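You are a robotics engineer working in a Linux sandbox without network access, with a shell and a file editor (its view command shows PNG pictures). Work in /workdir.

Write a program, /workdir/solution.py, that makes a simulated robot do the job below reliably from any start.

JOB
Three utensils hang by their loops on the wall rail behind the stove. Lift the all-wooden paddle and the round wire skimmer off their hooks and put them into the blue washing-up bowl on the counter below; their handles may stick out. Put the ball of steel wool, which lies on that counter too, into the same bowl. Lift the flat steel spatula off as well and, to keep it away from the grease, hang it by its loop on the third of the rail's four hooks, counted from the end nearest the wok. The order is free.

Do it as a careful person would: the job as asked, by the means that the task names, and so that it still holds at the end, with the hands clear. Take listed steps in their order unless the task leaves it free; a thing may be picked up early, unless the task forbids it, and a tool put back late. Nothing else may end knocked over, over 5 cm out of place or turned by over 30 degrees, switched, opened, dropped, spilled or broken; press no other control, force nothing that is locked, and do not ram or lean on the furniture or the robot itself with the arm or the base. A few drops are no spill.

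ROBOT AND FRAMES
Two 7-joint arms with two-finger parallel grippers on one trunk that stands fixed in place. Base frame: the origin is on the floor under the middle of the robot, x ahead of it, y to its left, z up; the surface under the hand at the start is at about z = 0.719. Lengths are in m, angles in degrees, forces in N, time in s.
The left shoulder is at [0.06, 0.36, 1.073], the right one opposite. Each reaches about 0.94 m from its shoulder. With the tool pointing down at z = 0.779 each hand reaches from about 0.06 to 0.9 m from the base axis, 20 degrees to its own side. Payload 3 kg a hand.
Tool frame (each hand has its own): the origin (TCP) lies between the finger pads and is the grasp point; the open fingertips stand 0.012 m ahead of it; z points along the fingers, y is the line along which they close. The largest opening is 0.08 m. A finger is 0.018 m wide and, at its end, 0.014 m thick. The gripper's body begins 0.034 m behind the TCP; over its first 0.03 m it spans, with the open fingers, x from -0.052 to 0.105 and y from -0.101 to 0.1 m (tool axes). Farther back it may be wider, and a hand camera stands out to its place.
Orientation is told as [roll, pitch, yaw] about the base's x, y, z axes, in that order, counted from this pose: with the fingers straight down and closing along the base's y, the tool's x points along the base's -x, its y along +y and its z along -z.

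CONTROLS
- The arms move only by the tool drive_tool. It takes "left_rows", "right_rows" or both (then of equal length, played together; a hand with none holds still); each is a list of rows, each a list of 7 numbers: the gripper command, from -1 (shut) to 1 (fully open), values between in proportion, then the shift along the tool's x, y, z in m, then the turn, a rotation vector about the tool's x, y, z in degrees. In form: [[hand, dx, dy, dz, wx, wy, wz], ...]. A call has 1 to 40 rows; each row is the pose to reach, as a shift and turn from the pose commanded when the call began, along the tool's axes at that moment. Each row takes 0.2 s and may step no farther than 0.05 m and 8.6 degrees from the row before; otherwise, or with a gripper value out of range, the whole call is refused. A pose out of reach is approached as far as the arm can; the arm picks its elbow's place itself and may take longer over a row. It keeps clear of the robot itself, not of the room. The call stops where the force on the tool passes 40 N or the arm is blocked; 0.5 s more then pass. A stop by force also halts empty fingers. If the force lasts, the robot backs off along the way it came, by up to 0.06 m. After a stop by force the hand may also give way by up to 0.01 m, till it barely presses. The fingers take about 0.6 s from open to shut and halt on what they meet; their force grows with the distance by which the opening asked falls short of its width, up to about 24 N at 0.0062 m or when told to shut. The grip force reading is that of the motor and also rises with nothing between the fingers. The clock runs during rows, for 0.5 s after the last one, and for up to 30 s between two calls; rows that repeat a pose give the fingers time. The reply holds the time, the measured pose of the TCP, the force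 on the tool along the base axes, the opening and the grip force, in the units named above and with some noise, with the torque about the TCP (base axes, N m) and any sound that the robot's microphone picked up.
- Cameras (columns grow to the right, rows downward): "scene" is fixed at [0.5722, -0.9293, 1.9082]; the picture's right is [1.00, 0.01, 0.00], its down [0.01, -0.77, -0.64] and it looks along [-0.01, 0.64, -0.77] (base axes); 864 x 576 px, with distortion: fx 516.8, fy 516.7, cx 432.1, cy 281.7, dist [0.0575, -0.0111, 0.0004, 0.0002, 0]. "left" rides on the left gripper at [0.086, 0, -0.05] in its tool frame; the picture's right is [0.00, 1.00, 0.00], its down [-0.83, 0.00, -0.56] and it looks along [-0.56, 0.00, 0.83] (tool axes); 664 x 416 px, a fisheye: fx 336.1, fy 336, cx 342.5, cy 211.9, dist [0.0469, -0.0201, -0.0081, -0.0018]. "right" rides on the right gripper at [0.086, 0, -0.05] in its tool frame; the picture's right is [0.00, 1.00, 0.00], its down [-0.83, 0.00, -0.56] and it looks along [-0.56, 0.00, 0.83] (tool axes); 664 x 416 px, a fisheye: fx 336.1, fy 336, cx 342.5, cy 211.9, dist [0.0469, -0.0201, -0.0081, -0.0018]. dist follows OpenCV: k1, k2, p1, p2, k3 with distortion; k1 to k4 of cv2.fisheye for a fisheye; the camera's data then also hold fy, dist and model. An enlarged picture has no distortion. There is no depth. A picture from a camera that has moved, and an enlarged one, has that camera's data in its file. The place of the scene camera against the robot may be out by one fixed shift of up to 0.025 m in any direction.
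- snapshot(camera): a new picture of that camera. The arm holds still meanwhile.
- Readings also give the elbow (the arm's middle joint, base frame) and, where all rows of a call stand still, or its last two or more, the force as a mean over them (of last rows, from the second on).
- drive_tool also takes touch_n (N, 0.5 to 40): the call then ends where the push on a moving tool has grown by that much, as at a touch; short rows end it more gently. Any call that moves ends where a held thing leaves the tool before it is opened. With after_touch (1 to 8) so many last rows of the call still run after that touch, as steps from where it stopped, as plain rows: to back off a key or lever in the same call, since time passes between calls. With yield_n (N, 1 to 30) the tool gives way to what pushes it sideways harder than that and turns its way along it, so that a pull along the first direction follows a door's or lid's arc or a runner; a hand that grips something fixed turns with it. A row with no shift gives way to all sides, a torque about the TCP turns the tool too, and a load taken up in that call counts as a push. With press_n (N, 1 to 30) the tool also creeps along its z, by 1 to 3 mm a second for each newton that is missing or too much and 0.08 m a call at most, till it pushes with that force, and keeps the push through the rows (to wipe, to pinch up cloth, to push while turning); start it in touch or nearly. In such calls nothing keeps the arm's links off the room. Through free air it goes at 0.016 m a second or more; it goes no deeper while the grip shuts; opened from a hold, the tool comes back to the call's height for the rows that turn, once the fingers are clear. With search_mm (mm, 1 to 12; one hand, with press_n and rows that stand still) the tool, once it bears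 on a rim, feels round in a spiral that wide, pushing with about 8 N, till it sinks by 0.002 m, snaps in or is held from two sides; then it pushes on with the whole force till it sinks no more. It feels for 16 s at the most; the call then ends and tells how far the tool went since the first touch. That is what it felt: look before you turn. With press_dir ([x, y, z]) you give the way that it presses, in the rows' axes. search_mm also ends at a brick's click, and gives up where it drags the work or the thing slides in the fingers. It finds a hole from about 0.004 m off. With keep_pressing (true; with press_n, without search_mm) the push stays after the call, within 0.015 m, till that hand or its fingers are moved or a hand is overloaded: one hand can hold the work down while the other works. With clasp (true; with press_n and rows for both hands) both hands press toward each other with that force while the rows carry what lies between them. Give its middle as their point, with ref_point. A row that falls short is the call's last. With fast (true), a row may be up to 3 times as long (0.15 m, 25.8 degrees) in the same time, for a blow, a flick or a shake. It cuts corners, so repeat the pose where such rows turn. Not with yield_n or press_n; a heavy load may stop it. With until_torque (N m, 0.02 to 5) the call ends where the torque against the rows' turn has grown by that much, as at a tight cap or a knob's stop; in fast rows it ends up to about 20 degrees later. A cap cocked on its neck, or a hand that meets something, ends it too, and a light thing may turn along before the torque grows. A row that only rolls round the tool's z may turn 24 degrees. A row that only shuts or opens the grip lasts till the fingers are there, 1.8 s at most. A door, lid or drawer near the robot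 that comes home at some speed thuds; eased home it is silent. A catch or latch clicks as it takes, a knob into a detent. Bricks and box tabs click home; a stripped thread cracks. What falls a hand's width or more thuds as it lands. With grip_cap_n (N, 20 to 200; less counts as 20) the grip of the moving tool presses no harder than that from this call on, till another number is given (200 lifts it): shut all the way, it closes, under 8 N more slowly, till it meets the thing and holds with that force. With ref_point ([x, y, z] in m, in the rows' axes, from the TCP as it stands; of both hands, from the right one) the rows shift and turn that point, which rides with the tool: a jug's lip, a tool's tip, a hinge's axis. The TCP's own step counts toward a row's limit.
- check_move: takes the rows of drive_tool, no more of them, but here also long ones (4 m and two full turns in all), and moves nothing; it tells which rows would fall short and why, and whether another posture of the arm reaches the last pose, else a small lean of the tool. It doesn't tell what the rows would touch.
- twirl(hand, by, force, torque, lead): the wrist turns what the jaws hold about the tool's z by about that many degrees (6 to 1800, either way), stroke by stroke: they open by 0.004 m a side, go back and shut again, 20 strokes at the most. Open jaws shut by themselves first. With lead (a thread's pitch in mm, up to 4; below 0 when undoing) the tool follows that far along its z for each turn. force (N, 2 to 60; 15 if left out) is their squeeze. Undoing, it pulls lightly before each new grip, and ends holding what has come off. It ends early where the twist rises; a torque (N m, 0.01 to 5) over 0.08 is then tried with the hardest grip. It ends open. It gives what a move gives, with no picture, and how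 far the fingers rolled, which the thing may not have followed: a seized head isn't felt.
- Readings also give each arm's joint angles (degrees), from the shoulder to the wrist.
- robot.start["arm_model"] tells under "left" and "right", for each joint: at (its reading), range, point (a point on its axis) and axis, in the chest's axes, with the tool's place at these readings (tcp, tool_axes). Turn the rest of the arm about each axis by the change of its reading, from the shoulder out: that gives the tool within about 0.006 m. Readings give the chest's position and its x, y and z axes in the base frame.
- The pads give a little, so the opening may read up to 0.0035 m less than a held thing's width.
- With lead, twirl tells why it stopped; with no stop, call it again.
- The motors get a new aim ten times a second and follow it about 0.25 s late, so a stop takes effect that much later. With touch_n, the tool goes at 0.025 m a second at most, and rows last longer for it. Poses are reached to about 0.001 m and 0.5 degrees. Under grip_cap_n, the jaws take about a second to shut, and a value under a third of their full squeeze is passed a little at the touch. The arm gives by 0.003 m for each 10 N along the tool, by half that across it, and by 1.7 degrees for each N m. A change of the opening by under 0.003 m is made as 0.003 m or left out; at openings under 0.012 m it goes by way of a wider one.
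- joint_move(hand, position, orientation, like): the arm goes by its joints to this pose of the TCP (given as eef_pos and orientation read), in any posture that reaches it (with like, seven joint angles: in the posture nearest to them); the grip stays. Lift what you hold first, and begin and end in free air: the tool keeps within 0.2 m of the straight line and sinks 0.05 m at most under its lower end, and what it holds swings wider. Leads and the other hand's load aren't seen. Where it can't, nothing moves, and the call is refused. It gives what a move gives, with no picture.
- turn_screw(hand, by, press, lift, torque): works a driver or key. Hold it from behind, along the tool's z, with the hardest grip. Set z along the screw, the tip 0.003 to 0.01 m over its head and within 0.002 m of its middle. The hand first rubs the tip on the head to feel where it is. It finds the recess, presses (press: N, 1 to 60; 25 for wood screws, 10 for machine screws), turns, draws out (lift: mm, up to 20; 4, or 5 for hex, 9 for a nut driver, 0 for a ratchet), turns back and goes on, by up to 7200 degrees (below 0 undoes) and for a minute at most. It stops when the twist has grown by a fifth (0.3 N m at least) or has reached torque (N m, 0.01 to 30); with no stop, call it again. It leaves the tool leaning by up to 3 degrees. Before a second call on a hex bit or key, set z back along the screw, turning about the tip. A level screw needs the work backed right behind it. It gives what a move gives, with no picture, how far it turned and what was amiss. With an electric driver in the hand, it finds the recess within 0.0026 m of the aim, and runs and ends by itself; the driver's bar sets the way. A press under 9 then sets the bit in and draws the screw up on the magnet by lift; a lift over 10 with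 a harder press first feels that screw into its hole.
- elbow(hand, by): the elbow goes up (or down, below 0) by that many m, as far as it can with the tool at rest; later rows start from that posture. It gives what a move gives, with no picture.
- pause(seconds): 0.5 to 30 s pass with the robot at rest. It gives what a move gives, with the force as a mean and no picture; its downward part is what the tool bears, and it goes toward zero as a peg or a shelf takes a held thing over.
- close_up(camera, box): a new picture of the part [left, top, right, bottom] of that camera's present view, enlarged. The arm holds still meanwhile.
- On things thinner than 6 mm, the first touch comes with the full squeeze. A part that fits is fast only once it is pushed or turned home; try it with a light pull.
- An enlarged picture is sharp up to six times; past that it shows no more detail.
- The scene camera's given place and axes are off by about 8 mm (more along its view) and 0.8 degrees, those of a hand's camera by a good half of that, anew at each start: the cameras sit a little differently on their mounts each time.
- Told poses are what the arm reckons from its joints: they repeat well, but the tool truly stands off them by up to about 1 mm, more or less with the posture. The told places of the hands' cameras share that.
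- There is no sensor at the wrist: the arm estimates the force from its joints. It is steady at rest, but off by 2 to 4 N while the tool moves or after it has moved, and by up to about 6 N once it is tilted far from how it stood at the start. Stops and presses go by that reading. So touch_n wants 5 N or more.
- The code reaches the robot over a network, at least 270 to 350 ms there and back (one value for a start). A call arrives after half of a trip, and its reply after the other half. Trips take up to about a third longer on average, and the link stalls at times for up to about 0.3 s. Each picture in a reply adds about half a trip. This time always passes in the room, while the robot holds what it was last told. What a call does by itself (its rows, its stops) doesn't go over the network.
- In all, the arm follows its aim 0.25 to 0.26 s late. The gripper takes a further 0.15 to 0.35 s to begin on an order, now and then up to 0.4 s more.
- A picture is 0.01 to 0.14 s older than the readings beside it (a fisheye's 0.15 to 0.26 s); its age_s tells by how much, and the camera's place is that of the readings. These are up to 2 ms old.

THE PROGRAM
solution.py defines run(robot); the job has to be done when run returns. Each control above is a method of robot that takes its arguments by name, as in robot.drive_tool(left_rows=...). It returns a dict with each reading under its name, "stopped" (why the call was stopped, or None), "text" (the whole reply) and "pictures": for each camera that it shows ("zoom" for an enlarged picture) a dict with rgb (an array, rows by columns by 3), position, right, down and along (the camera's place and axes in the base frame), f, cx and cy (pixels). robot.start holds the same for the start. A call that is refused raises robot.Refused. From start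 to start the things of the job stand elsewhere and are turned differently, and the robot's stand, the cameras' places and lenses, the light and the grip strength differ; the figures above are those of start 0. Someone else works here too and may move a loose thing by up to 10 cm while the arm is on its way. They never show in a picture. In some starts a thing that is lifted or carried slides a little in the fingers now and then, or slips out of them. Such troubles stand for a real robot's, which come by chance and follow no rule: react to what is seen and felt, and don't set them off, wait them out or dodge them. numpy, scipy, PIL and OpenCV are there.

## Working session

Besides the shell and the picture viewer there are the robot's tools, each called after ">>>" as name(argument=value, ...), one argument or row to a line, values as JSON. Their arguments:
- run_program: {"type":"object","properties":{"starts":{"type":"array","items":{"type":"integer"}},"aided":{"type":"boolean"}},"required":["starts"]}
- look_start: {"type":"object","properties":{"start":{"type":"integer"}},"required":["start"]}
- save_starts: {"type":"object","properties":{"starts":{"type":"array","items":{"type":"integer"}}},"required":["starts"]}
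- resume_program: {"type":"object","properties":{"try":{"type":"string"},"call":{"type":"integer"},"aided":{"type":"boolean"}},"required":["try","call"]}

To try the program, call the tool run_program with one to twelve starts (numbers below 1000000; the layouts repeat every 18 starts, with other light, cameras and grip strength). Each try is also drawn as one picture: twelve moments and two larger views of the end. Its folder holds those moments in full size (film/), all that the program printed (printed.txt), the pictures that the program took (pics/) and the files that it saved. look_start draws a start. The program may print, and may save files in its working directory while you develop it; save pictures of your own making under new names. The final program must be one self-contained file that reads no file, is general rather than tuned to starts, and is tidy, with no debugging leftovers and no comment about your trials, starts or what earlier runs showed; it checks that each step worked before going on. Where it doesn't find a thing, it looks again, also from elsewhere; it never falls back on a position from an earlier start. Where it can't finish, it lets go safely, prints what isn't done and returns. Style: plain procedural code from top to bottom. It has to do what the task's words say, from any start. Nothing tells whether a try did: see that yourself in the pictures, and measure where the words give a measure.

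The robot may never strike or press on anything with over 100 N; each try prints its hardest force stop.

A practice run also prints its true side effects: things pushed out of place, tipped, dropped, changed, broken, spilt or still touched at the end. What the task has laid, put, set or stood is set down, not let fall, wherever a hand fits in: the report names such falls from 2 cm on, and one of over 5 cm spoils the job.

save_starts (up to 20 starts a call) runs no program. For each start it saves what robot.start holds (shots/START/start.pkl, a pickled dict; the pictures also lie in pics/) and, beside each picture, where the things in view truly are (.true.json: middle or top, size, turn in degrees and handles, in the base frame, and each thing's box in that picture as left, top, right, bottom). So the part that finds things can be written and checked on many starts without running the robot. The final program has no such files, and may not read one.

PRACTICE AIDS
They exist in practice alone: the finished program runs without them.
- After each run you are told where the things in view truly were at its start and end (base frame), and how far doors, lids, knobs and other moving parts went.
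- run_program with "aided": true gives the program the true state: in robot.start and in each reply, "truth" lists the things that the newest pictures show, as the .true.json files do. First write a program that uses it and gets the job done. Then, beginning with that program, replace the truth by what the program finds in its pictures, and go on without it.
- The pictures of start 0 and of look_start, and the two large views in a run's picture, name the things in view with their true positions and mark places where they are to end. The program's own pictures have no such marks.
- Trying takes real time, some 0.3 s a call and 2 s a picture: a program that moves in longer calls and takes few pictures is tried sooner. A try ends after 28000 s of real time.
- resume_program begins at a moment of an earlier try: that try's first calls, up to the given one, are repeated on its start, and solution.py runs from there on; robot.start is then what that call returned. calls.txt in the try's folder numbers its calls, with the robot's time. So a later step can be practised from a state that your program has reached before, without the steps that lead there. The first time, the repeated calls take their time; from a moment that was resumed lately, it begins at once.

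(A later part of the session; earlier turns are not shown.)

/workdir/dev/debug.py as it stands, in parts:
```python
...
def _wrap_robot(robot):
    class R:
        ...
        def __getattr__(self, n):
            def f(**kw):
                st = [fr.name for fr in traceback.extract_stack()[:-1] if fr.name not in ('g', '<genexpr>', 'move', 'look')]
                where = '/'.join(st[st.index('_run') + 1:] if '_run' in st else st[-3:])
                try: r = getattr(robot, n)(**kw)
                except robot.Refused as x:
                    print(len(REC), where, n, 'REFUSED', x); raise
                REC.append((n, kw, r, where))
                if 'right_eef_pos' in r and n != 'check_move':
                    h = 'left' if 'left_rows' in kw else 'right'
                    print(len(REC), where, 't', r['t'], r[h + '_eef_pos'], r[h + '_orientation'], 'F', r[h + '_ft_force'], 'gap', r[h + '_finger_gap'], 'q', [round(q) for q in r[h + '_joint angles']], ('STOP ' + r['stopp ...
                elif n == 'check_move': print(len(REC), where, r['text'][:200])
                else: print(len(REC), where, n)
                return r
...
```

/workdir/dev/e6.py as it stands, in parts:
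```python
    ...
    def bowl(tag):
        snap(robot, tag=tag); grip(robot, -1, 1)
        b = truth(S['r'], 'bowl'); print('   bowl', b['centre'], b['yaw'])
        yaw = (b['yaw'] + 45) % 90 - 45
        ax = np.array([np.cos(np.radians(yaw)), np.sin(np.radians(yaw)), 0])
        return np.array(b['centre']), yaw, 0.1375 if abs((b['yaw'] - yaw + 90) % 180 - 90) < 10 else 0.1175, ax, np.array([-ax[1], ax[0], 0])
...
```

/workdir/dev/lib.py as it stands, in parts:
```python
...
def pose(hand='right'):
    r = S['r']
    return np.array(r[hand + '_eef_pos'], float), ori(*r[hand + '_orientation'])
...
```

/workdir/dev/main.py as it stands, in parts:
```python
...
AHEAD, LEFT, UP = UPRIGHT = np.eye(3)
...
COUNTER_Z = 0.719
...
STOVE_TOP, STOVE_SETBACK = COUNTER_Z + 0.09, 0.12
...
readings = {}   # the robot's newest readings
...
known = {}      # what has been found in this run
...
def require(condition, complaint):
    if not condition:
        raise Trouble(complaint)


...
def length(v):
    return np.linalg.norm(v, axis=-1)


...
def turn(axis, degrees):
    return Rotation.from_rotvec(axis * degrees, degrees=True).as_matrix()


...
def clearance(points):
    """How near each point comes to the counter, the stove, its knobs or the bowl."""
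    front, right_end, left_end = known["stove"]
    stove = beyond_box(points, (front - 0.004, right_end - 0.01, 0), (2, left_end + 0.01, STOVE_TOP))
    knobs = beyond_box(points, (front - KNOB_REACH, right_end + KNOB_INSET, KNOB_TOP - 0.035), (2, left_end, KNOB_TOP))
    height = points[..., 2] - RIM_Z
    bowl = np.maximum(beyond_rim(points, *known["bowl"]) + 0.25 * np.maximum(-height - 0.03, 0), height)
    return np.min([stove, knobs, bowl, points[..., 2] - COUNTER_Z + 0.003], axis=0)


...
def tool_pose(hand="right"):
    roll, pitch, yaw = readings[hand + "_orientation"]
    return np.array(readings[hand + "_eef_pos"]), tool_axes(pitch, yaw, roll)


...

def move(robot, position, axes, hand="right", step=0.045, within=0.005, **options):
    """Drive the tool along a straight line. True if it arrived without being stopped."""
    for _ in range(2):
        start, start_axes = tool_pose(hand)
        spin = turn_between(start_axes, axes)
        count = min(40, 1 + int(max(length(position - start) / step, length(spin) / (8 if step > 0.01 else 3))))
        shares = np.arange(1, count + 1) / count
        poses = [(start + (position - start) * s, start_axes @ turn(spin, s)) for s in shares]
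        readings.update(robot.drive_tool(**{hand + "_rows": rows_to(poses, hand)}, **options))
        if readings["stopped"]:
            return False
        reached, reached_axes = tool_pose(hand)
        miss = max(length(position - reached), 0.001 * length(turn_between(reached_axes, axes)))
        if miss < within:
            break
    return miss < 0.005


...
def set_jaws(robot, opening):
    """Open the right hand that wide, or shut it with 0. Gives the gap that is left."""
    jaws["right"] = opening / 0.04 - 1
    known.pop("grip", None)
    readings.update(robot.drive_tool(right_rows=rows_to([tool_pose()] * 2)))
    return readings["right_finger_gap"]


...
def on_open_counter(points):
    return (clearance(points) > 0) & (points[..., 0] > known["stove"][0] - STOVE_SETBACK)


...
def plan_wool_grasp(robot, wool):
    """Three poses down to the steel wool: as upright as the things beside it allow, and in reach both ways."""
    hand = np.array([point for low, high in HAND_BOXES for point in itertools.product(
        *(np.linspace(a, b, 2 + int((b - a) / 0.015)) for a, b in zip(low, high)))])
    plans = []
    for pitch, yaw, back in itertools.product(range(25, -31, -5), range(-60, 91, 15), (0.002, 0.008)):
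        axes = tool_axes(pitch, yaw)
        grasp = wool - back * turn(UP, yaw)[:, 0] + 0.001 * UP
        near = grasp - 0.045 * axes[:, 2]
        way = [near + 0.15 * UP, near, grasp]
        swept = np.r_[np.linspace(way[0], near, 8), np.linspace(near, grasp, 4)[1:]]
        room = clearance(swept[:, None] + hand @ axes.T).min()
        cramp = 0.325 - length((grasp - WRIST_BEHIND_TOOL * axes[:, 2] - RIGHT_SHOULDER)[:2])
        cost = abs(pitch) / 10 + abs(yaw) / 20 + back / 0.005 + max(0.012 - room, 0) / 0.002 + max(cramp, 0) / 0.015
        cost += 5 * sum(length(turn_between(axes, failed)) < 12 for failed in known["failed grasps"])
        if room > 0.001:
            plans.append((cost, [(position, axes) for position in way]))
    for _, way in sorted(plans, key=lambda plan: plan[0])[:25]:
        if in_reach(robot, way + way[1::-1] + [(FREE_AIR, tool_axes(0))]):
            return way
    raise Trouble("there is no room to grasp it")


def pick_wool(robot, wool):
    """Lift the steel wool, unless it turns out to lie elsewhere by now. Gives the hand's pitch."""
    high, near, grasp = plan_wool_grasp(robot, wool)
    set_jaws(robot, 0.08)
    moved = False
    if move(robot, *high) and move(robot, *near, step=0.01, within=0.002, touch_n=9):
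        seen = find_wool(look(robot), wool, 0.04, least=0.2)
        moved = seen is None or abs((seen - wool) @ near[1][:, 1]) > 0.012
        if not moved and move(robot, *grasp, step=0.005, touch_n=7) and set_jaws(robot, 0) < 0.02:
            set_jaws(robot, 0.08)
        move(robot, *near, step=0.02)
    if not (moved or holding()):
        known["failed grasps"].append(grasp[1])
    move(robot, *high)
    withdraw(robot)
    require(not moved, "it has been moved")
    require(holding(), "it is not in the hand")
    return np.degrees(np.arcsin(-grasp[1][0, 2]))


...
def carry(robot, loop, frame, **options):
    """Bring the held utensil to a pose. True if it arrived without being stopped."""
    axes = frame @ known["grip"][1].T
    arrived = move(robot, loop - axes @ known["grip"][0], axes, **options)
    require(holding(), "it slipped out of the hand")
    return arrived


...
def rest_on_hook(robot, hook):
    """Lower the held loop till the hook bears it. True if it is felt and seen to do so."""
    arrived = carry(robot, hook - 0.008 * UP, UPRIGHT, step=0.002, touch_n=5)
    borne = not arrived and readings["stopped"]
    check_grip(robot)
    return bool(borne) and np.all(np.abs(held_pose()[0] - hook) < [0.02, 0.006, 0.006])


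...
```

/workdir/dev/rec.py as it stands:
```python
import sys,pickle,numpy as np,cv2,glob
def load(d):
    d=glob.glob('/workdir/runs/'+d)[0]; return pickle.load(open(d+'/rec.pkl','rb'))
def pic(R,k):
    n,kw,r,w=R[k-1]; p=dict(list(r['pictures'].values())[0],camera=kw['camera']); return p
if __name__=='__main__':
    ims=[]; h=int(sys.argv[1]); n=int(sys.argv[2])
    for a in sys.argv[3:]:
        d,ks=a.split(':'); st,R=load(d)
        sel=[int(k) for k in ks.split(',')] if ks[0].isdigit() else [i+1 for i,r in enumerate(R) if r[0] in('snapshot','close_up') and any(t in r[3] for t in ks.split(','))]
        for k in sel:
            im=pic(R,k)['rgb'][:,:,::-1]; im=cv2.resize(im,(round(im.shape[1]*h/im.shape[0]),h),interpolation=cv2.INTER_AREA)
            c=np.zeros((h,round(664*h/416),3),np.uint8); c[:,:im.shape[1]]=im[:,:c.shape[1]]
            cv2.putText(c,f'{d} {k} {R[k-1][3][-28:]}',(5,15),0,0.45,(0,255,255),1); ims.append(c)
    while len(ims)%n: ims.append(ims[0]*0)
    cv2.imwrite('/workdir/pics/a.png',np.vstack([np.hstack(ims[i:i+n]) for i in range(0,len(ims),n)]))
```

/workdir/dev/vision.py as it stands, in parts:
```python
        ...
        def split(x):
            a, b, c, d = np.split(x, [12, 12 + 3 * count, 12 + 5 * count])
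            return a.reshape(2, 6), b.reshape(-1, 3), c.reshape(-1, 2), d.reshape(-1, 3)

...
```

```bash
cd /workdir/dev; cat > e13.py <<'EOF'
import glob,numpy as np,sys
import main as M
from rec import load
np.set_printoptions(precision=1,suppress=True)
for d in sorted(sum([glob.glob('/workdir/runs/'+g) for g in sys.argv[1:]],[])):
    st,R=load(d.split('/')[-1]); out=[]; last={}
    for k,r in enumerate(R):
        if 'right_eef_pos' in r[2] and 0.005<r[2]['right_finger_gap']<0.021 and r[2]['right_finger_force']>5:
            M.readings.update(r[2]); p,a=M.tool_pose()
            c=[o for o in (r[2].get('truth') or []) if any(n in o['name'] for n in M.LOOP_TO_TIP) and M.length(np.array(o['centre'])-p)<0.1]
            c=[o for o in c if abs((np.array(o['centre'])-p)@a[:,1])<0.012]
            if not c: continue
            o=c[0]; n=o['name'].split()[-1][:3]
            v=(np.array(o['centre'])-p)@a
            # lean in the tool's xz plane from the tilt
            ang=np.radians(np.arange(-60,60,0.2)); ax=np.cos(ang)[:,None]*a[:,0]+np.sin(ang)[:,None]*a[:,2]
            tilt=np.degrees(np.arccos(ax[:,2].clip(-1,1))); cost=np.abs(tilt-o['tilt'])+0.05*np.abs(np.degrees(ang)+10)
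            t=ang[cost.argmin()]
            z=(v[2]-v[0]*np.tan(t))*1e3; s=np.hypot(v[0],v[2]-z/1e3)*1e3
            cur=np.array([z,s,np.degrees(t)])
            if o['tilt']<8 and n in last: continue
            if n not in last or np.abs(cur-last[n]).max()>3: out.append('%s%d(%s):%.0f/%.0f/%.0f'%(n,k+1,r[3].split('/')[2][:3] if r[3].count('/')>1 else '',*cur)); last[n]=cur
    if len(out)>3: print(d.split('/')[-1],' '.join(out))
EOF
python e13.py '01[236]_*' '017_start[02-8]'; cat e8.py
```

```text
012_start13 pad64(gra):126/129/-60 pad73(lay):-5/69/16 pad75(lay):96/105/-52 ski90(gra):149/153/-60 ski99(lay):-5/80/16 ski101(lay):110/121/-51 ski102(lay):115/125/-52 spa118(gra):114/118/-60
012_start14 pad86(gra):123/132/-60 pad95(lay):-9/68/16 pad97(lay):90/103/-50 ski112(gra):151/157/-60 ski121(lay):-11/82/17 ski123(lay):112/126/-51 ski124(lay):116/128/-52 ski125(lay):112/125/-51 spa140(gra):113/120/-60
012_start16 pad86(gra):124/130/-60 pad95(lay):-7/69/15 pad97(lay):83/95/-47 ski111(gra):147/154/-60 ski119(lay):149/158/-60 ski120(lay):-11/82/17 ski122(lay):91/111/-45 spa139(gra):109/115/-60
012_start17 pad86(gra):126/130/-60 pad95(lay):-6/69/16 pad97(lay):96/106/-52 ski111(gra):150/154/-60 ski119(lay):155/156/-60 ski120(lay):1/80/14 ski122(lay):126/132/-54 spa139(gra):115/119/-60
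012_start25 pad70(gra):125/133/-60 pad79(lay):-9/70/16 pad81(lay):74/93/-44 ski96(gra):148/156/-60 ski105(lay):-11/81/17 ski107(lay):88/109/-44 spa124(gra):115/122/-60
012_start28 pad65(gra):130/135/-60 pad74(lay):-6/71/16 pad76(lay):100/109/-52 ski91(gra):152/156/-60 ski100(lay):-4/80/16 ski102(lay):112/123/-51 ski104(lay):117/127/-52 spa119(gra):116/119/-60
013_start36 pad83(gra):128/134/-60 pad92(lay):-6/69/16 pad94(lay):97/107/-52 pad96(lay):103/111/-53 ski109(gra):150/156/-60 ski118(lay):-10/82/17 ski120(lay):114/127/-52 spa137(gra):113/119/-60
013_start37 pad64(gra):127/134/-60 pad73(lay):1/67/12 pad75(lay):113/117/-56 pad76(lay):131/128/-59 pad77(lay):104/111/-53 ski90(gra):150/155/-60 ski100(lay):-6/81/16 ski102(lay):134/136/-56 ski104(lay):125/131/-54 spa119(gra):113/118/-60
013_start38 pad70(gra):129/133/-60 pad79(lay):3/68/12 pad81(lay):94/98/-49 pad83(lay):83/94/-45 ski96(gra):151/157/-60 ski105(lay):7/78/11 ski107(lay):112/118/-50 ski108(lay):115/121/-51 ski109(lay):100/112/-47 spa124(gra):113/119/-60
013_start39 pad64(gra):127/133/-60 pad73(lay):-6/69/16 pad75(lay):79/94/-45 ski90(gra):151/156/-60 ski99(lay):-7/81/16 ski101(lay):92/109/-44 spa118(gra):115/120/-60
013_start40 pad64(gra):128/134/-60 pad73(lay):-7/70/16 pad75(lay):97/108/-51 ski90(gra):149/155/-60 ski99(lay):-8/81/16 ski101(lay):111/124/-51 ski103(lay):119/129/-53 spa117(gra):115/121/-60
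013_start41 pad63(gra):130/134/-60 pad72(lay):-6/70/16 pad74(lay):79/94/-44 ski89(gra):151/156/-60 ski98(lay):-9/81/17 ski100(lay):92/109/-45 spa117(gra):115/120/-60
013_start42 pad84(gra):129/133/-60 pad93(lay):4/69/12 pad95(lay):92/99/-48 pad97(lay):82/93/-44 ski110(gra):153/159/-60 ski119(lay):-6/83/16 ski121(lay):96/112/-44 ski122(lay):125/126/-51 ski123(lay):104/116/-47 spa138(gra):116/120/-60 spa146(han):125/126/-60
013_start43 pad64(gra):129/132/-60 pad73(lay):-5/70/16 pad75(lay):77/91/-44 ski90(gra):152/157/-60 ski99(lay):-7/82/17 ski101(lay):91/107/-43 ski102(lay):94/109/-44 spa118(gra):114/119/-60
013_start44 pad70(gra):128/133/-60 pad79(lay):-5/69/15 pad81(lay):92/103/-50 pad82(lay):120/119/-57 pad83(lay):100/107/-52 ski96(gra):150/155/-60 ski105(lay):-7/80/17 ski107(lay):135/136/-56 ski109(lay):127/132/-54 spa123(gra):115/119/-60
013_start45 pad89(gra):129/132/-60 pad91(unh):140/146/-60 pad102(lay):-8/76/17 pad104(lay):122/119/-54 pad106(lay):94/107/-47 ski119(gra):150/155/-60 ski128(lay):-6/81/16 ski130(lay):96/111/-46 ski131(lay):112/117/-50 ski132(lay):100/112/-46 spa147(gra):115/119/-60
013_start46 pad64(gra):128/133/-60 pad73(lay):-2/68/15 pad75(lay):106/111/-54 pad77(lay):103/109/-52 ski90(gra):152/157/-60 ski99(lay):-6/82/16 ski101(lay):118/127/-52 ski103(lay):122/129/-53 spa118(gra):114/119/-60
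013_start47 pad64(gra):126/133/-60 pad73(lay):-8/70/16 pad75(lay):77/94/-44 ski90(gra):149/156/-60 ski99(lay):-8/81/16 ski101(lay):86/107/-43 ski102(lay):90/109/-44 spa118(gra):113/120/-60
016_start48 pad80(gra):127/133/-60 pad89(lay):5/67/11 pad91(lay):116/117/-57 pad93(lay):103/110/-53 ski107(gra):150/157/-60 ski109(unh):165/163/-60 ski111(unh):160/166/-60 ski116(lay):-8/87/17 ski118(lay):126/136/-52 ski119(lay):140/142/-55 ski120(lay):135/140/-54 spa138(gra):115/120/-60 spa146(han):121/122/-60
016_start49 pad66(gra):128/133/-60 pad75(lay):-4/68/15 pad77(lay):135/127/-60 pad79(lay):102/110/-53 ski93(gra):151/158/-60 ski95(unh):165/168/-60 ski104(lay):-6/87/16 ski106(lay):124/135/-52 spa125(gra):115/120/-60
016_start50 pad66(gra):125/132/-60 pad75(lay):-8/69/16 pad77(lay):91/103/-50 pad78(lay):95/106/-51 ski93(gra):149/156/-60 ski102(lay):-9/81/16 ski104(lay):110/123/-51 spa124(gra):113/119/-60
016_start51 pad67(gra):131/134/-60 pad76(lay):-6/70/16 pad78(lay):96/106/-51 pad79(lay):100/108/-52 ski93(gra):152/156/-60 ski103(lay):-7/81/17 ski105(lay):113/123/-51 ski107(lay):118/127/-52 spa124(gra):116/120/-60
016_start52 pad67(gra):131/134/-60 pad76(lay):-4/69/16 pad78(lay):79/93/-44 ski93(gra):153/158/-60 ski102(lay):-8/83/17 ski104(lay):94/111/-44 spa123(gra):117/121/-60
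016_start53 pad67(gra):129/132/-60 pad76(lay):-3/69/15 pad78(lay):97/106/-51 pad79(lay):105/110/-53 pad80(lay):100/106/-52 ski93(gra):151/157/-60 ski95(unh):160/166/-60 ski102(lay):17/81/8 ski104(lay):165/158/-60 ski106(lay):128/136/-53 spa124(gra):113/120/-60 spa131(unh):121/122/-60
016_start54 pad67(gra):127/133/-60 pad76(lay):5/67/11 pad78(lay):117/119/-57 pad80(lay):103/111/-54 ski93(gra):151/157/-60 ski101(lay):155/157/-60 ski102(lay):-3/81/15 ski104(lay):155/150/-59 ski106(lay):126/132/-54 spa124(gra):113/118/-60
016_start60 pad66(gra):126/132/-60 pad75(lay):-8/69/16 pad77(lay):75/92/-44 ski93(gra):150/155/-60 ski102(lay):-8/81/16 ski104(lay):87/106/-43 ski105(lay):90/109/-44 spa124(gra):113/120/-60
016_start61 pad67(gra):130/134/-60 pad76(lay):-6/70/16 pad78(lay):89/97/-47 pad80(lay):82/94/-45 ski94(gra):152/157/-60 ski103(lay):-7/82/16 ski105(lay):94/111/-45 spa125(gra):115/120/-60
016_start62 pad67(gra):126/132/-60 pad76(lay):-5/69/15 pad78(lay):98/107/-52 pad79(lay):103/111/-53 ski94(gra):148/155/-60 ski103(lay):-9/81/16 ski105(lay):108/123/-51 ski107(lay):112/126/-52 spa125(gra):112/118/-60
016_start63 pad66(gra):127/133/-60 pad75(lay):-8/69/16 pad77(lay):77/93/-44 pad78(lay):94/101/-50 pad79(lay):83/95/-46 ski93(gra):152/156/-60 ski102(lay):-6/82/16 ski104(lay):92/110/-44 spa124(gra):114/118/-60 spa126(unh):124/127/-60
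016_start64 pad67(gra):128/131/-60 pad76(lay):-6/69/16 pad78(lay):97/106/-52 ski94(gra):150/154/-60 ski103(lay):-7/81/16 ski105(lay):120/128/-53 ski107(lay):123/129/-54 spa125(gra):113/117/-60
017_start0 pad67(gra):130/134/-60 pad106(unh):133/134/-60 pad112(lay):-3/69/16 pad114(lay):96/104/-50 pad116(lay):108/111/-53 ski129(gra):153/157/-60 ski138(lay):-6/82/16 ski140(lay):118/127/-52 ski141(lay):112/122/-50 ski142(lay):126/131/-54 spa160(gra):116/120/-60 spa171(han):120/122/-60
017_start2 pad72(gra):124/131/-60 pad96(unh):130/130/-60 pad100(lay):11/65/9 pad102(lay):84/90/-45 pad104(lay):78/87/-42 ski118(gra):148/155/-60 ski127(lay):-1/79/14 ski129(lay):115/118/-51 ski131(lay):99/111/-46 spa149(gra):113/118/-60
017_start3 pad85(gra):129/134/-60 pad94(lay):-6/69/16 pad96(lay):77/92/-44 ski112(gra):151/157/-60 ski121(lay):-9/81/17 ski123(lay):90/108/-44 spa143(gra):113/119/-60
017_start4 pad66(gra):128/133/-60 pad90(lay):-8/70/16 pad92(lay):93/105/-50 ski108(gra):153/157/-60 ski117(lay):-5/81/16 ski119(lay):114/124/-51 spa139(gra):113/118/-60
017_start5 pad90(gra):127/134/-60 pad95(unh):130/134/-60 pad99(lay):-3/68/14 pad101(lay):73/90/-42 ski117(gra):149/157/-60 ski126(lay):-11/81/17 ski128(lay):90/109/-45 spa148(gra):114/123/-60
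017_start6 pad90(gra):125/132/-60 pad99(lay):-8/69/16 pad101(lay):75/91/-44 ski117(gra):149/155/-60 ski126(lay):-4/80/15 ski128(lay):99/112/-46 spa148(gra):115/121/-60 spa152(unh):129/131/-60 spa156(han):139/137/-60
017_start7 pad67(gra):131/137/-60 pad76(lay):-8/72/16 pad78(lay):79/96/-43 ski93(gra):151/158/-60 ski102(lay):-8/82/16 ski104(lay):92/111/-44 spa124(gra):113/121/-60
017_start8 pad66(gra):138/138/-60 pad75(lay):2/70/15 pad77(lay):109/111/-52 pad78(lay):114/116/-53 pad79(lay):109/112/-52 ski92(gra):161/161/-60 ski97(unh):166/161/-60 ski99(unh):170/159/-60 ski101(lay):18/81/10 ski103(lay):137/131/-53 ski104(lay):142/136/-54 ski105(lay):130/129/-51 spa123(gra):124/124/-60 spa135(han):132/126/-60

def run(robot):
    readings.update(robot.start); jaws.update(left=1.0, right=1.0); mounts.update(left=np.zeros(6), right=np.zeros(6))
    known["failed grasps"] = []; survey_counter(robot)
    pts = [(x, y) for y in (0.02, -0.07, -0.13, -0.18, -0.23, -0.28, -0.33, -0.39) for x in (0.29, 0.32, 0.345)] + [(x, y) for x in (0.38, 0.42) for y in (-0.255, -0.28, -0.33)]
    for x, y in pts:
        wool = np.array([x, y, 0.741])
        withdraw(robot, ELBOW_UP)
        move(robot, np.array([x + 0.02, y, 1.1]), tool_axes(10)); move(robot, np.array([x + 0.02, y, 0.97]), tool_axes(10))
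        n = len(REC)
        try: high, near, grasp = plan_wool_grasp(robot, wool)
        except Trouble as t:
            print('P', x, y, t, len(REC) - n); continue
        n = len(REC) - n
        e = Rotation.from_matrix(grasp[1] @ FINGERS_DOWN).as_euler('xyz', degrees=True).round()
        ok = [move(robot, *high), move(robot, *near, step=0.01, within=0.002, touch_n=9), move(robot, *grasp, step=0.005, touch_n=7)]
        q = np.round(readings['right_joint angles'])
        ok += [move(robot, *near, step=0.02), move(robot, *high)]
        print('P', x, y, 'checks', n, e[1:], ''.join('+' if o else '-' for o in ok), q)
    withdraw(robot)
```

```bash
cd /workdir/dev; python - <<'EOF'
s=open('e13.py').read()
s=s.replace("np.arccos(ax[:,2].clip(-1,1))","np.arccos(-ax[:,2].clip(-1,1))").replace("np.degrees(ang)+10","np.degrees(ang)-10").replace("if len(out)>3:","if len(out)>3 or 1:").replace("np.abs(cur-last[n]).max()>3","np.abs(cur-last[n]).max()>3.5")
s=s.replace("    if len(out)>3 or 1:","    if len(out)>3:")
open('e13.py','w').write(s)
EOF
python e13.py '01[236]_*' '017_start[02-8]'
```

```text
013_start37 pad64(gra):-1/68/10 pad73(lay):-1/68/14 pad76(lay):-0/69/19 pad77(lay):-1/68/13 ski90(gra):3/79/9 ski102(lay):2/80/15 spa119(gra):-0/60/10
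013_start38 pad70(gra):1/68/10 pad81(lay):2/67/15 ski96(gra):0/80/11 ski105(lay):2/79/15 spa124(gra):-1/60/10
013_start42 pad84(gra):3/67/10 pad93(lay):2/69/14 ski110(gra):1/81/11 ski122(lay):4/82/17 ski123(lay):3/81/12 spa138(gra):1/61/10 spa146(han):2/65/13
013_start44 pad70(gra):1/67/10 pad82(lay):0/68/17 pad83(lay):2/68/12 ski96(gra):1/79/11 spa123(gra):-0/61/11
013_start45 pad89(gra):2/67/10 pad91(unh):2/74/9 pad104(lay):2/74/18 pad106(lay):1/74/11 ski119(gra):1/79/11 ski131(lay):3/78/15 spa147(gra):2/60/9
016_start48 pad80(gra):0/67/10 pad89(lay):0/68/15 ski107(gra):2/79/9 ski109(unh):4/84/13 ski111(unh):4/84/9 ski119(lay):5/84/13 spa138(gra):1/61/9 spa146(han):1/62/13
016_start49 pad66(gra):1/68/10 pad77(lay):1/68/21 pad79(lay):1/68/11 ski93(gra):-1/81/11 ski95(unh):2/86/12 spa125(gra):-0/61/10
016_start53 pad67(gra):2/67/10 ski93(gra):0/80/11 ski95(unh):3/84/9 ski102(lay):3/84/18 ski106(lay):3/83/11 spa124(gra):-3/61/11 spa137(han):1/63/14
016_start54 pad67(gra):-0/68/10 pad76(lay):0/68/15 ski93(gra):-0/80/11 ski104(lay):3/80/17 ski106(lay):3/80/12 spa124(gra):-0/60/10
016_start63 pad66(gra):0/67/10 pad78(lay):1/67/14 ski93(gra):3/79/9 spa124(gra):1/60/10 spa126(unh):2/65/11
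017_start2 pad72(gra):-1/66/11 pad100(lay):1/67/17 ski118(gra):-1/79/11 ski129(lay):3/78/15 spa149(gra):-0/60/10
017_start6 pad90(gra):-0/67/10 ski117(gra):2/79/9 spa148(gra):-1/62/10 spa152(unh):2/67/12 spa156(han):2/71/15
017_start8 pad66(gra):7/70/9 ski92(gra):6/82/11 ski99(unh):9/83/16 spa123(gra):5/63/10 spa135(han):7/65/14
```

```bash
cd /workdir/dev; cp main.py main_v3.py; python - <<'EOF'
s=open('main.py').read()
def rep(a,b):
    global s
    assert s.count(a)==1,(s.count(a),a)
    s=s.replace(a,b)
rep('''    """How near each point comes to the counter, the stove, its knobs or the bowl."""
''','''    """How near each point comes to the stove, its knobs or the bowl."""
''')
rep('''    return np.min([stove, knobs, bowl, points[..., 2] - COUNTER_Z + 0.003], axis=0)
''','''    return np.min([stove, knobs, bowl], axis=0)


def over_counter(points):
    return points[..., 0] > known["stove"][0] - STOVE_SETBACK
''')
rep('''    return (clearance(points) > 0) & (points[..., 0] > known["stove"][0] - STOVE_SETBACK)
''','''    return over_counter(points) & (clearance(points) > 0)
''')
rep('''    """Three poses down to the steel wool: as upright as the things beside it allow, and in reach both ways."""
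''','''    """Three poses down to the steel wool: as upright as the things beside it allow, and in reach both ways.

    The fingertips go nearly down to the counter, since a ball that is pinched above its middle pops out.
    """
''')
rep('(0.002, 0.008)):','(0, 0.006)):')
rep('''        grasp = wool - back * turn(UP, yaw)[:, 0] + 0.001 * UP
''','''        grasp = np.r_[wool[:2], COUNTER_Z + 0.017] - back * turn(UP, yaw)[:, 0]
''')
rep('''        swept = np.r_[np.linspace(way[0], near, 8), np.linspace(near, grasp, 4)[1:]]
        room = clearance(swept[:, None] + hand @ axes.T).min()
''','''        swept = np.r_[np.linspace(way[0], near, 8), np.linspace(near, grasp, 4)[1:]][:, None] + hand @ axes.T
        room = clearance(swept).min()
''')
rep('''        if room > 0.001:
''','''        if room > 0.001 and np.all(swept[over_counter(swept), 2] > COUNTER_Z):
''')
rep('back / 0.005','back / 0.004')
rep('''        if not moved and move(robot, *grasp, step=0.005, touch_n=7) and set_jaws(robot, 0) < 0.02:
            set_jaws(robot, 0.08)
''','''        if not moved:
            move(robot, *grasp, step=0.005, touch_n=7)
        if length(tool_pose()[0] - grasp[0]) < 0.004 and set_jaws(robot, 0) < 0.02:
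            set_jaws(robot, 0.08)
''')
open('main.py','w').write(s)
EOF
cat > e14.py <<'EOF'
import numpy as np, importlib
from scipy.spatial.transform import Rotation
for mod in ('main_v3','main'):
    M=importlib.import_module(mod); M.in_reach=lambda *a: True
    M.known.update({'stove':(0.432,-0.155,0.5),'bowl':(np.array([0.657,-0.41,M.RIM_Z]),-10),'failed grasps':[]})
    print(mod)
    for x in (0.36,0.375,0.385,0.395,0.42,0.45):
        row=[]
        for y in (0.0,-0.06,-0.12,-0.17,-0.2,-0.24,-0.3,-0.45):
            w=np.array([x,y,0.741])
            if x>0.396 and y>-0.19: row.append(' '*14); continue
            try:
                g=M.plan_wool_grasp(None,w)[2]; e=Rotation.from_matrix(g[1]@M.FINGERS_DOWN).as_euler('xyz',degrees=True).round()
                row.append('%4d,%4d,b%1.0f  '%(e[1],e[2],1e3*np.linalg.norm((g[0]-w)[:2])))
            except M.Trouble: row.append('    none      ')
        print(x,''.join(row))
EOF
python e14.py
```

```text
main_v3
0.36  -20,   0,b2   -20,   0,b2     0,   0,b2     0,   0,b2     0,   0,b2     0,   0,b2     5,   0,b2     5,   0,b2  
0.375  -25,   0,b2   -25,   0,b2   -15,   0,b2   -15,   0,b2     0,   0,b2     0,   0,b2     0,   0,b2     0,   0,b2  
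0.385  -30,   0,b2   -30,   0,b2   -25,   0,b2   -20,   0,b8     0,   0,b2     0,   0,b2     0,   0,b2     0,   0,b2  
0.395  -30,   0,b8   -30,   0,b8   -30,   0,b2   -25,   0,b8    -5,   0,b2    -5,   0,b2     0,   0,b2     0,   0,b2  
0.42                                                          -15,  15,b8   -15,  15,b2     0,   0,b2   -15,   0,b2  
0.45                                                             none       -30,  15,b8   -15,   0,b2   -30,   0,b8  
main
0.36  -25,   0,b0   -25,   0,b0     0,   0,b0     0,   0,b0     0,   0,b0     0,   0,b0     5,   0,b0     5,   0,b0  
0.375  -30,   0,b6   -30,   0,b6   -20,   0,b0   -15,   0,b0     0,   0,b0     0,   0,b0     0,   0,b0     0,   0,b0  
0.385  -30,   0,b6   -30,   0,b6   -30,   0,b0   -20,   0,b6     0,   0,b0     0,   0,b0     0,   0,b0     0,   0,b0  
0.395  -30,   0,b6   -30,  15,b0   -30,   0,b6   -30,   0,b6    -5,   0,b0     0,  15,b0     0,   0,b0     0,   0,b0  
0.42                                                          -20,  15,b6   -15,  15,b0     0,   0,b0   -15,   0,b0  
0.45                                                             none          none       -20,   0,b0      none      
```

```bash
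cd /workdir/dev; python - <<'EOF'
s=open('main.py').read()
def rep(a,b):
    global s
    assert s.count(a)==1,(s.count(a),a)
    s=s.replace(a,b)
rep('''    for pitch, yaw, back in itertools.product(range(25, -31, -5), range(-60, 91, 15), (0, 0.006)):
''','''    for pitch, yaw, back, rise in itertools.product(range(25, -31, -5), range(-60, 91, 15), (0, 0.006), (0, 0.006)):
''')
rep('COUNTER_Z + 0.017] - back','COUNTER_Z + 0.017 + rise] - back')
rep('''        cost = abs(pitch) / 10 + abs(yaw) / 20 + back / 0.004 + max(0.012 - room, 0) / 0.002 + max(cramp, 0) / 0.015
''','''        cost = abs(pitch) / 10 + abs(yaw) / 20 + back / 0.003 + rise / 0.0015
        cost += max(0.012 - room, 0) / 0.002 + max(cramp, 0) / 0.015
''')
open('main.py','w').write(s)
s=open('e14.py').read()
s=s.replace("'%4d,%4d,b%1.0f  '%(e[1],e[2],1e3*np.linalg.norm((g[0]-w)[:2]))","'%4d,%3d,b%1.0f%s '%(e[1],e[2],1e3*np.linalg.norm((g[0]-w)[:2]),'hi' if g[0][2]>0.74 else '  ')").replace("('main_v3','main')","('main',)")
open('e14.py','w').write(s)
EOF
time python e14.py; grep -n "stopped" main.py
```

```text
main
0.36  -25,  0,b0    -25,  0,b0      0,  0,b0      0,  0,b0      0,  0,b0      0,  0,b0      5,  0,b0      5,  0,b0   
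0.375  -30,  0,b0    -30,  0,b0    -20,  0,b0    -15,  0,b0      0,  0,b0      0,  0,b0      0,  0,b0      0,  0,b0   
0.385  -30,  0,b6    -30,  0,b6    -30,  0,b0    -25,  0,b0      0,  0,b0      0,  0,b0      0,  0,b0      0,  0,b0   
0.395  -30,  0,b6    -30, 15,b0    -30,  0,b6    -30,  0,b6     -5,  0,b0      0, 15,b0      0,  0,b0      0,  0,b0   
0.42                                                          -20, 15,b6    -15, 15,b0      0,  0,b0    -15,  0,b0   
0.45                                                             none       -30, 15,b6hi  -20,  0,b0    -30,  0,b6hi 
142:    """Drive the tool along a straight line. True if it arrived without being stopped."""
150:        if readings["stopped"]:
181:    require(move(robot, FREE_AIR, tool_axes(0)) or not readings["stopped"], "the arm is not free")
502:        require(not readings["stopped"], "the way to the bowl was cut short")
677:    """Bring the held utensil to a pose. True if it arrived without being stopped."""
764:    borne = not arrived and readings["stopped"]
real	1m35.638s
user	1m26.622s
sys	0m9.091s
```

```bash
cd /workdir/dev; python - <<'EOF'
s=open('main.py').read()
def rep(a,b):
    global s
    assert s.count(a)==1,(s.count(a),a)
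    s=s.replace(a,b)
rep('''def move(robot, position''','''def touched():
    """Whether the last call was stopped by something in the way, rather than by a thing slipping out."""
    return bool(readings["stopped"]) and "left the tool" not in readings["stopped"]


def move(robot, position''')
rep('''True if it arrived without being stopped."""
    for _ in range(2):
''','''True if it arrived without touching anything."""
    for _ in range(3):
''')
rep('''        if readings["stopped"]:
            return False
''','''        if touched():
            return False
''')
rep('or not readings["stopped"], "the arm','or not touched(), "the arm')
rep('require(not readings["stopped"], "the way','require(not touched(), "the way')
rep('''Bring the held utensil to a pose. True if it arrived without being stopped.''','''Bring the held utensil to a pose. True if it arrived without touching anything.''')
rep('''    arrived = carry(robot, hook - 0.008 * UP, UPRIGHT, step=0.002, touch_n=5)
    borne = not arrived and readings["stopped"]
''','''    carry(robot, hook - 0.008 * UP, UPRIGHT, step=0.002, touch_n=5)
    borne = touched()
''')
rep('return bool(borne) and','return borne and')
open('main.py','w').write(s)
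s=open('debug.py').read()
s=s.replace("""('SOUND ' + r['text'][r['text'].find('sound'):][:80]) if 'sound' in r['text'] else ''""","""('SOUND ' + str(r['heard'])) if r.get('heard') else ''""")
open('debug.py','w').write(s)
EOF
awk 'length>120' main.py; python -c "import main"; cd ..; cat dev/main.py dev/debug.py > solution.py; python - <<'EOF'
import sys,glob; sys.path.insert(0,'dev')
from rec import load
for d in sorted(glob.glob('runs/01[2368]_*')):
    st,R=load(d.split('/')[-1])
    h=[(k+1,r[3][-35:],r[2]['heard']) for k,r in enumerate(R) if r[2].get('heard')]
    if h: print(d,h)
EOF
```

```text
runs/018_start110 [(48, 'settle/bring/pick_wool/withdraw', 'thud, thud'), (50, '', 'thud')]
```

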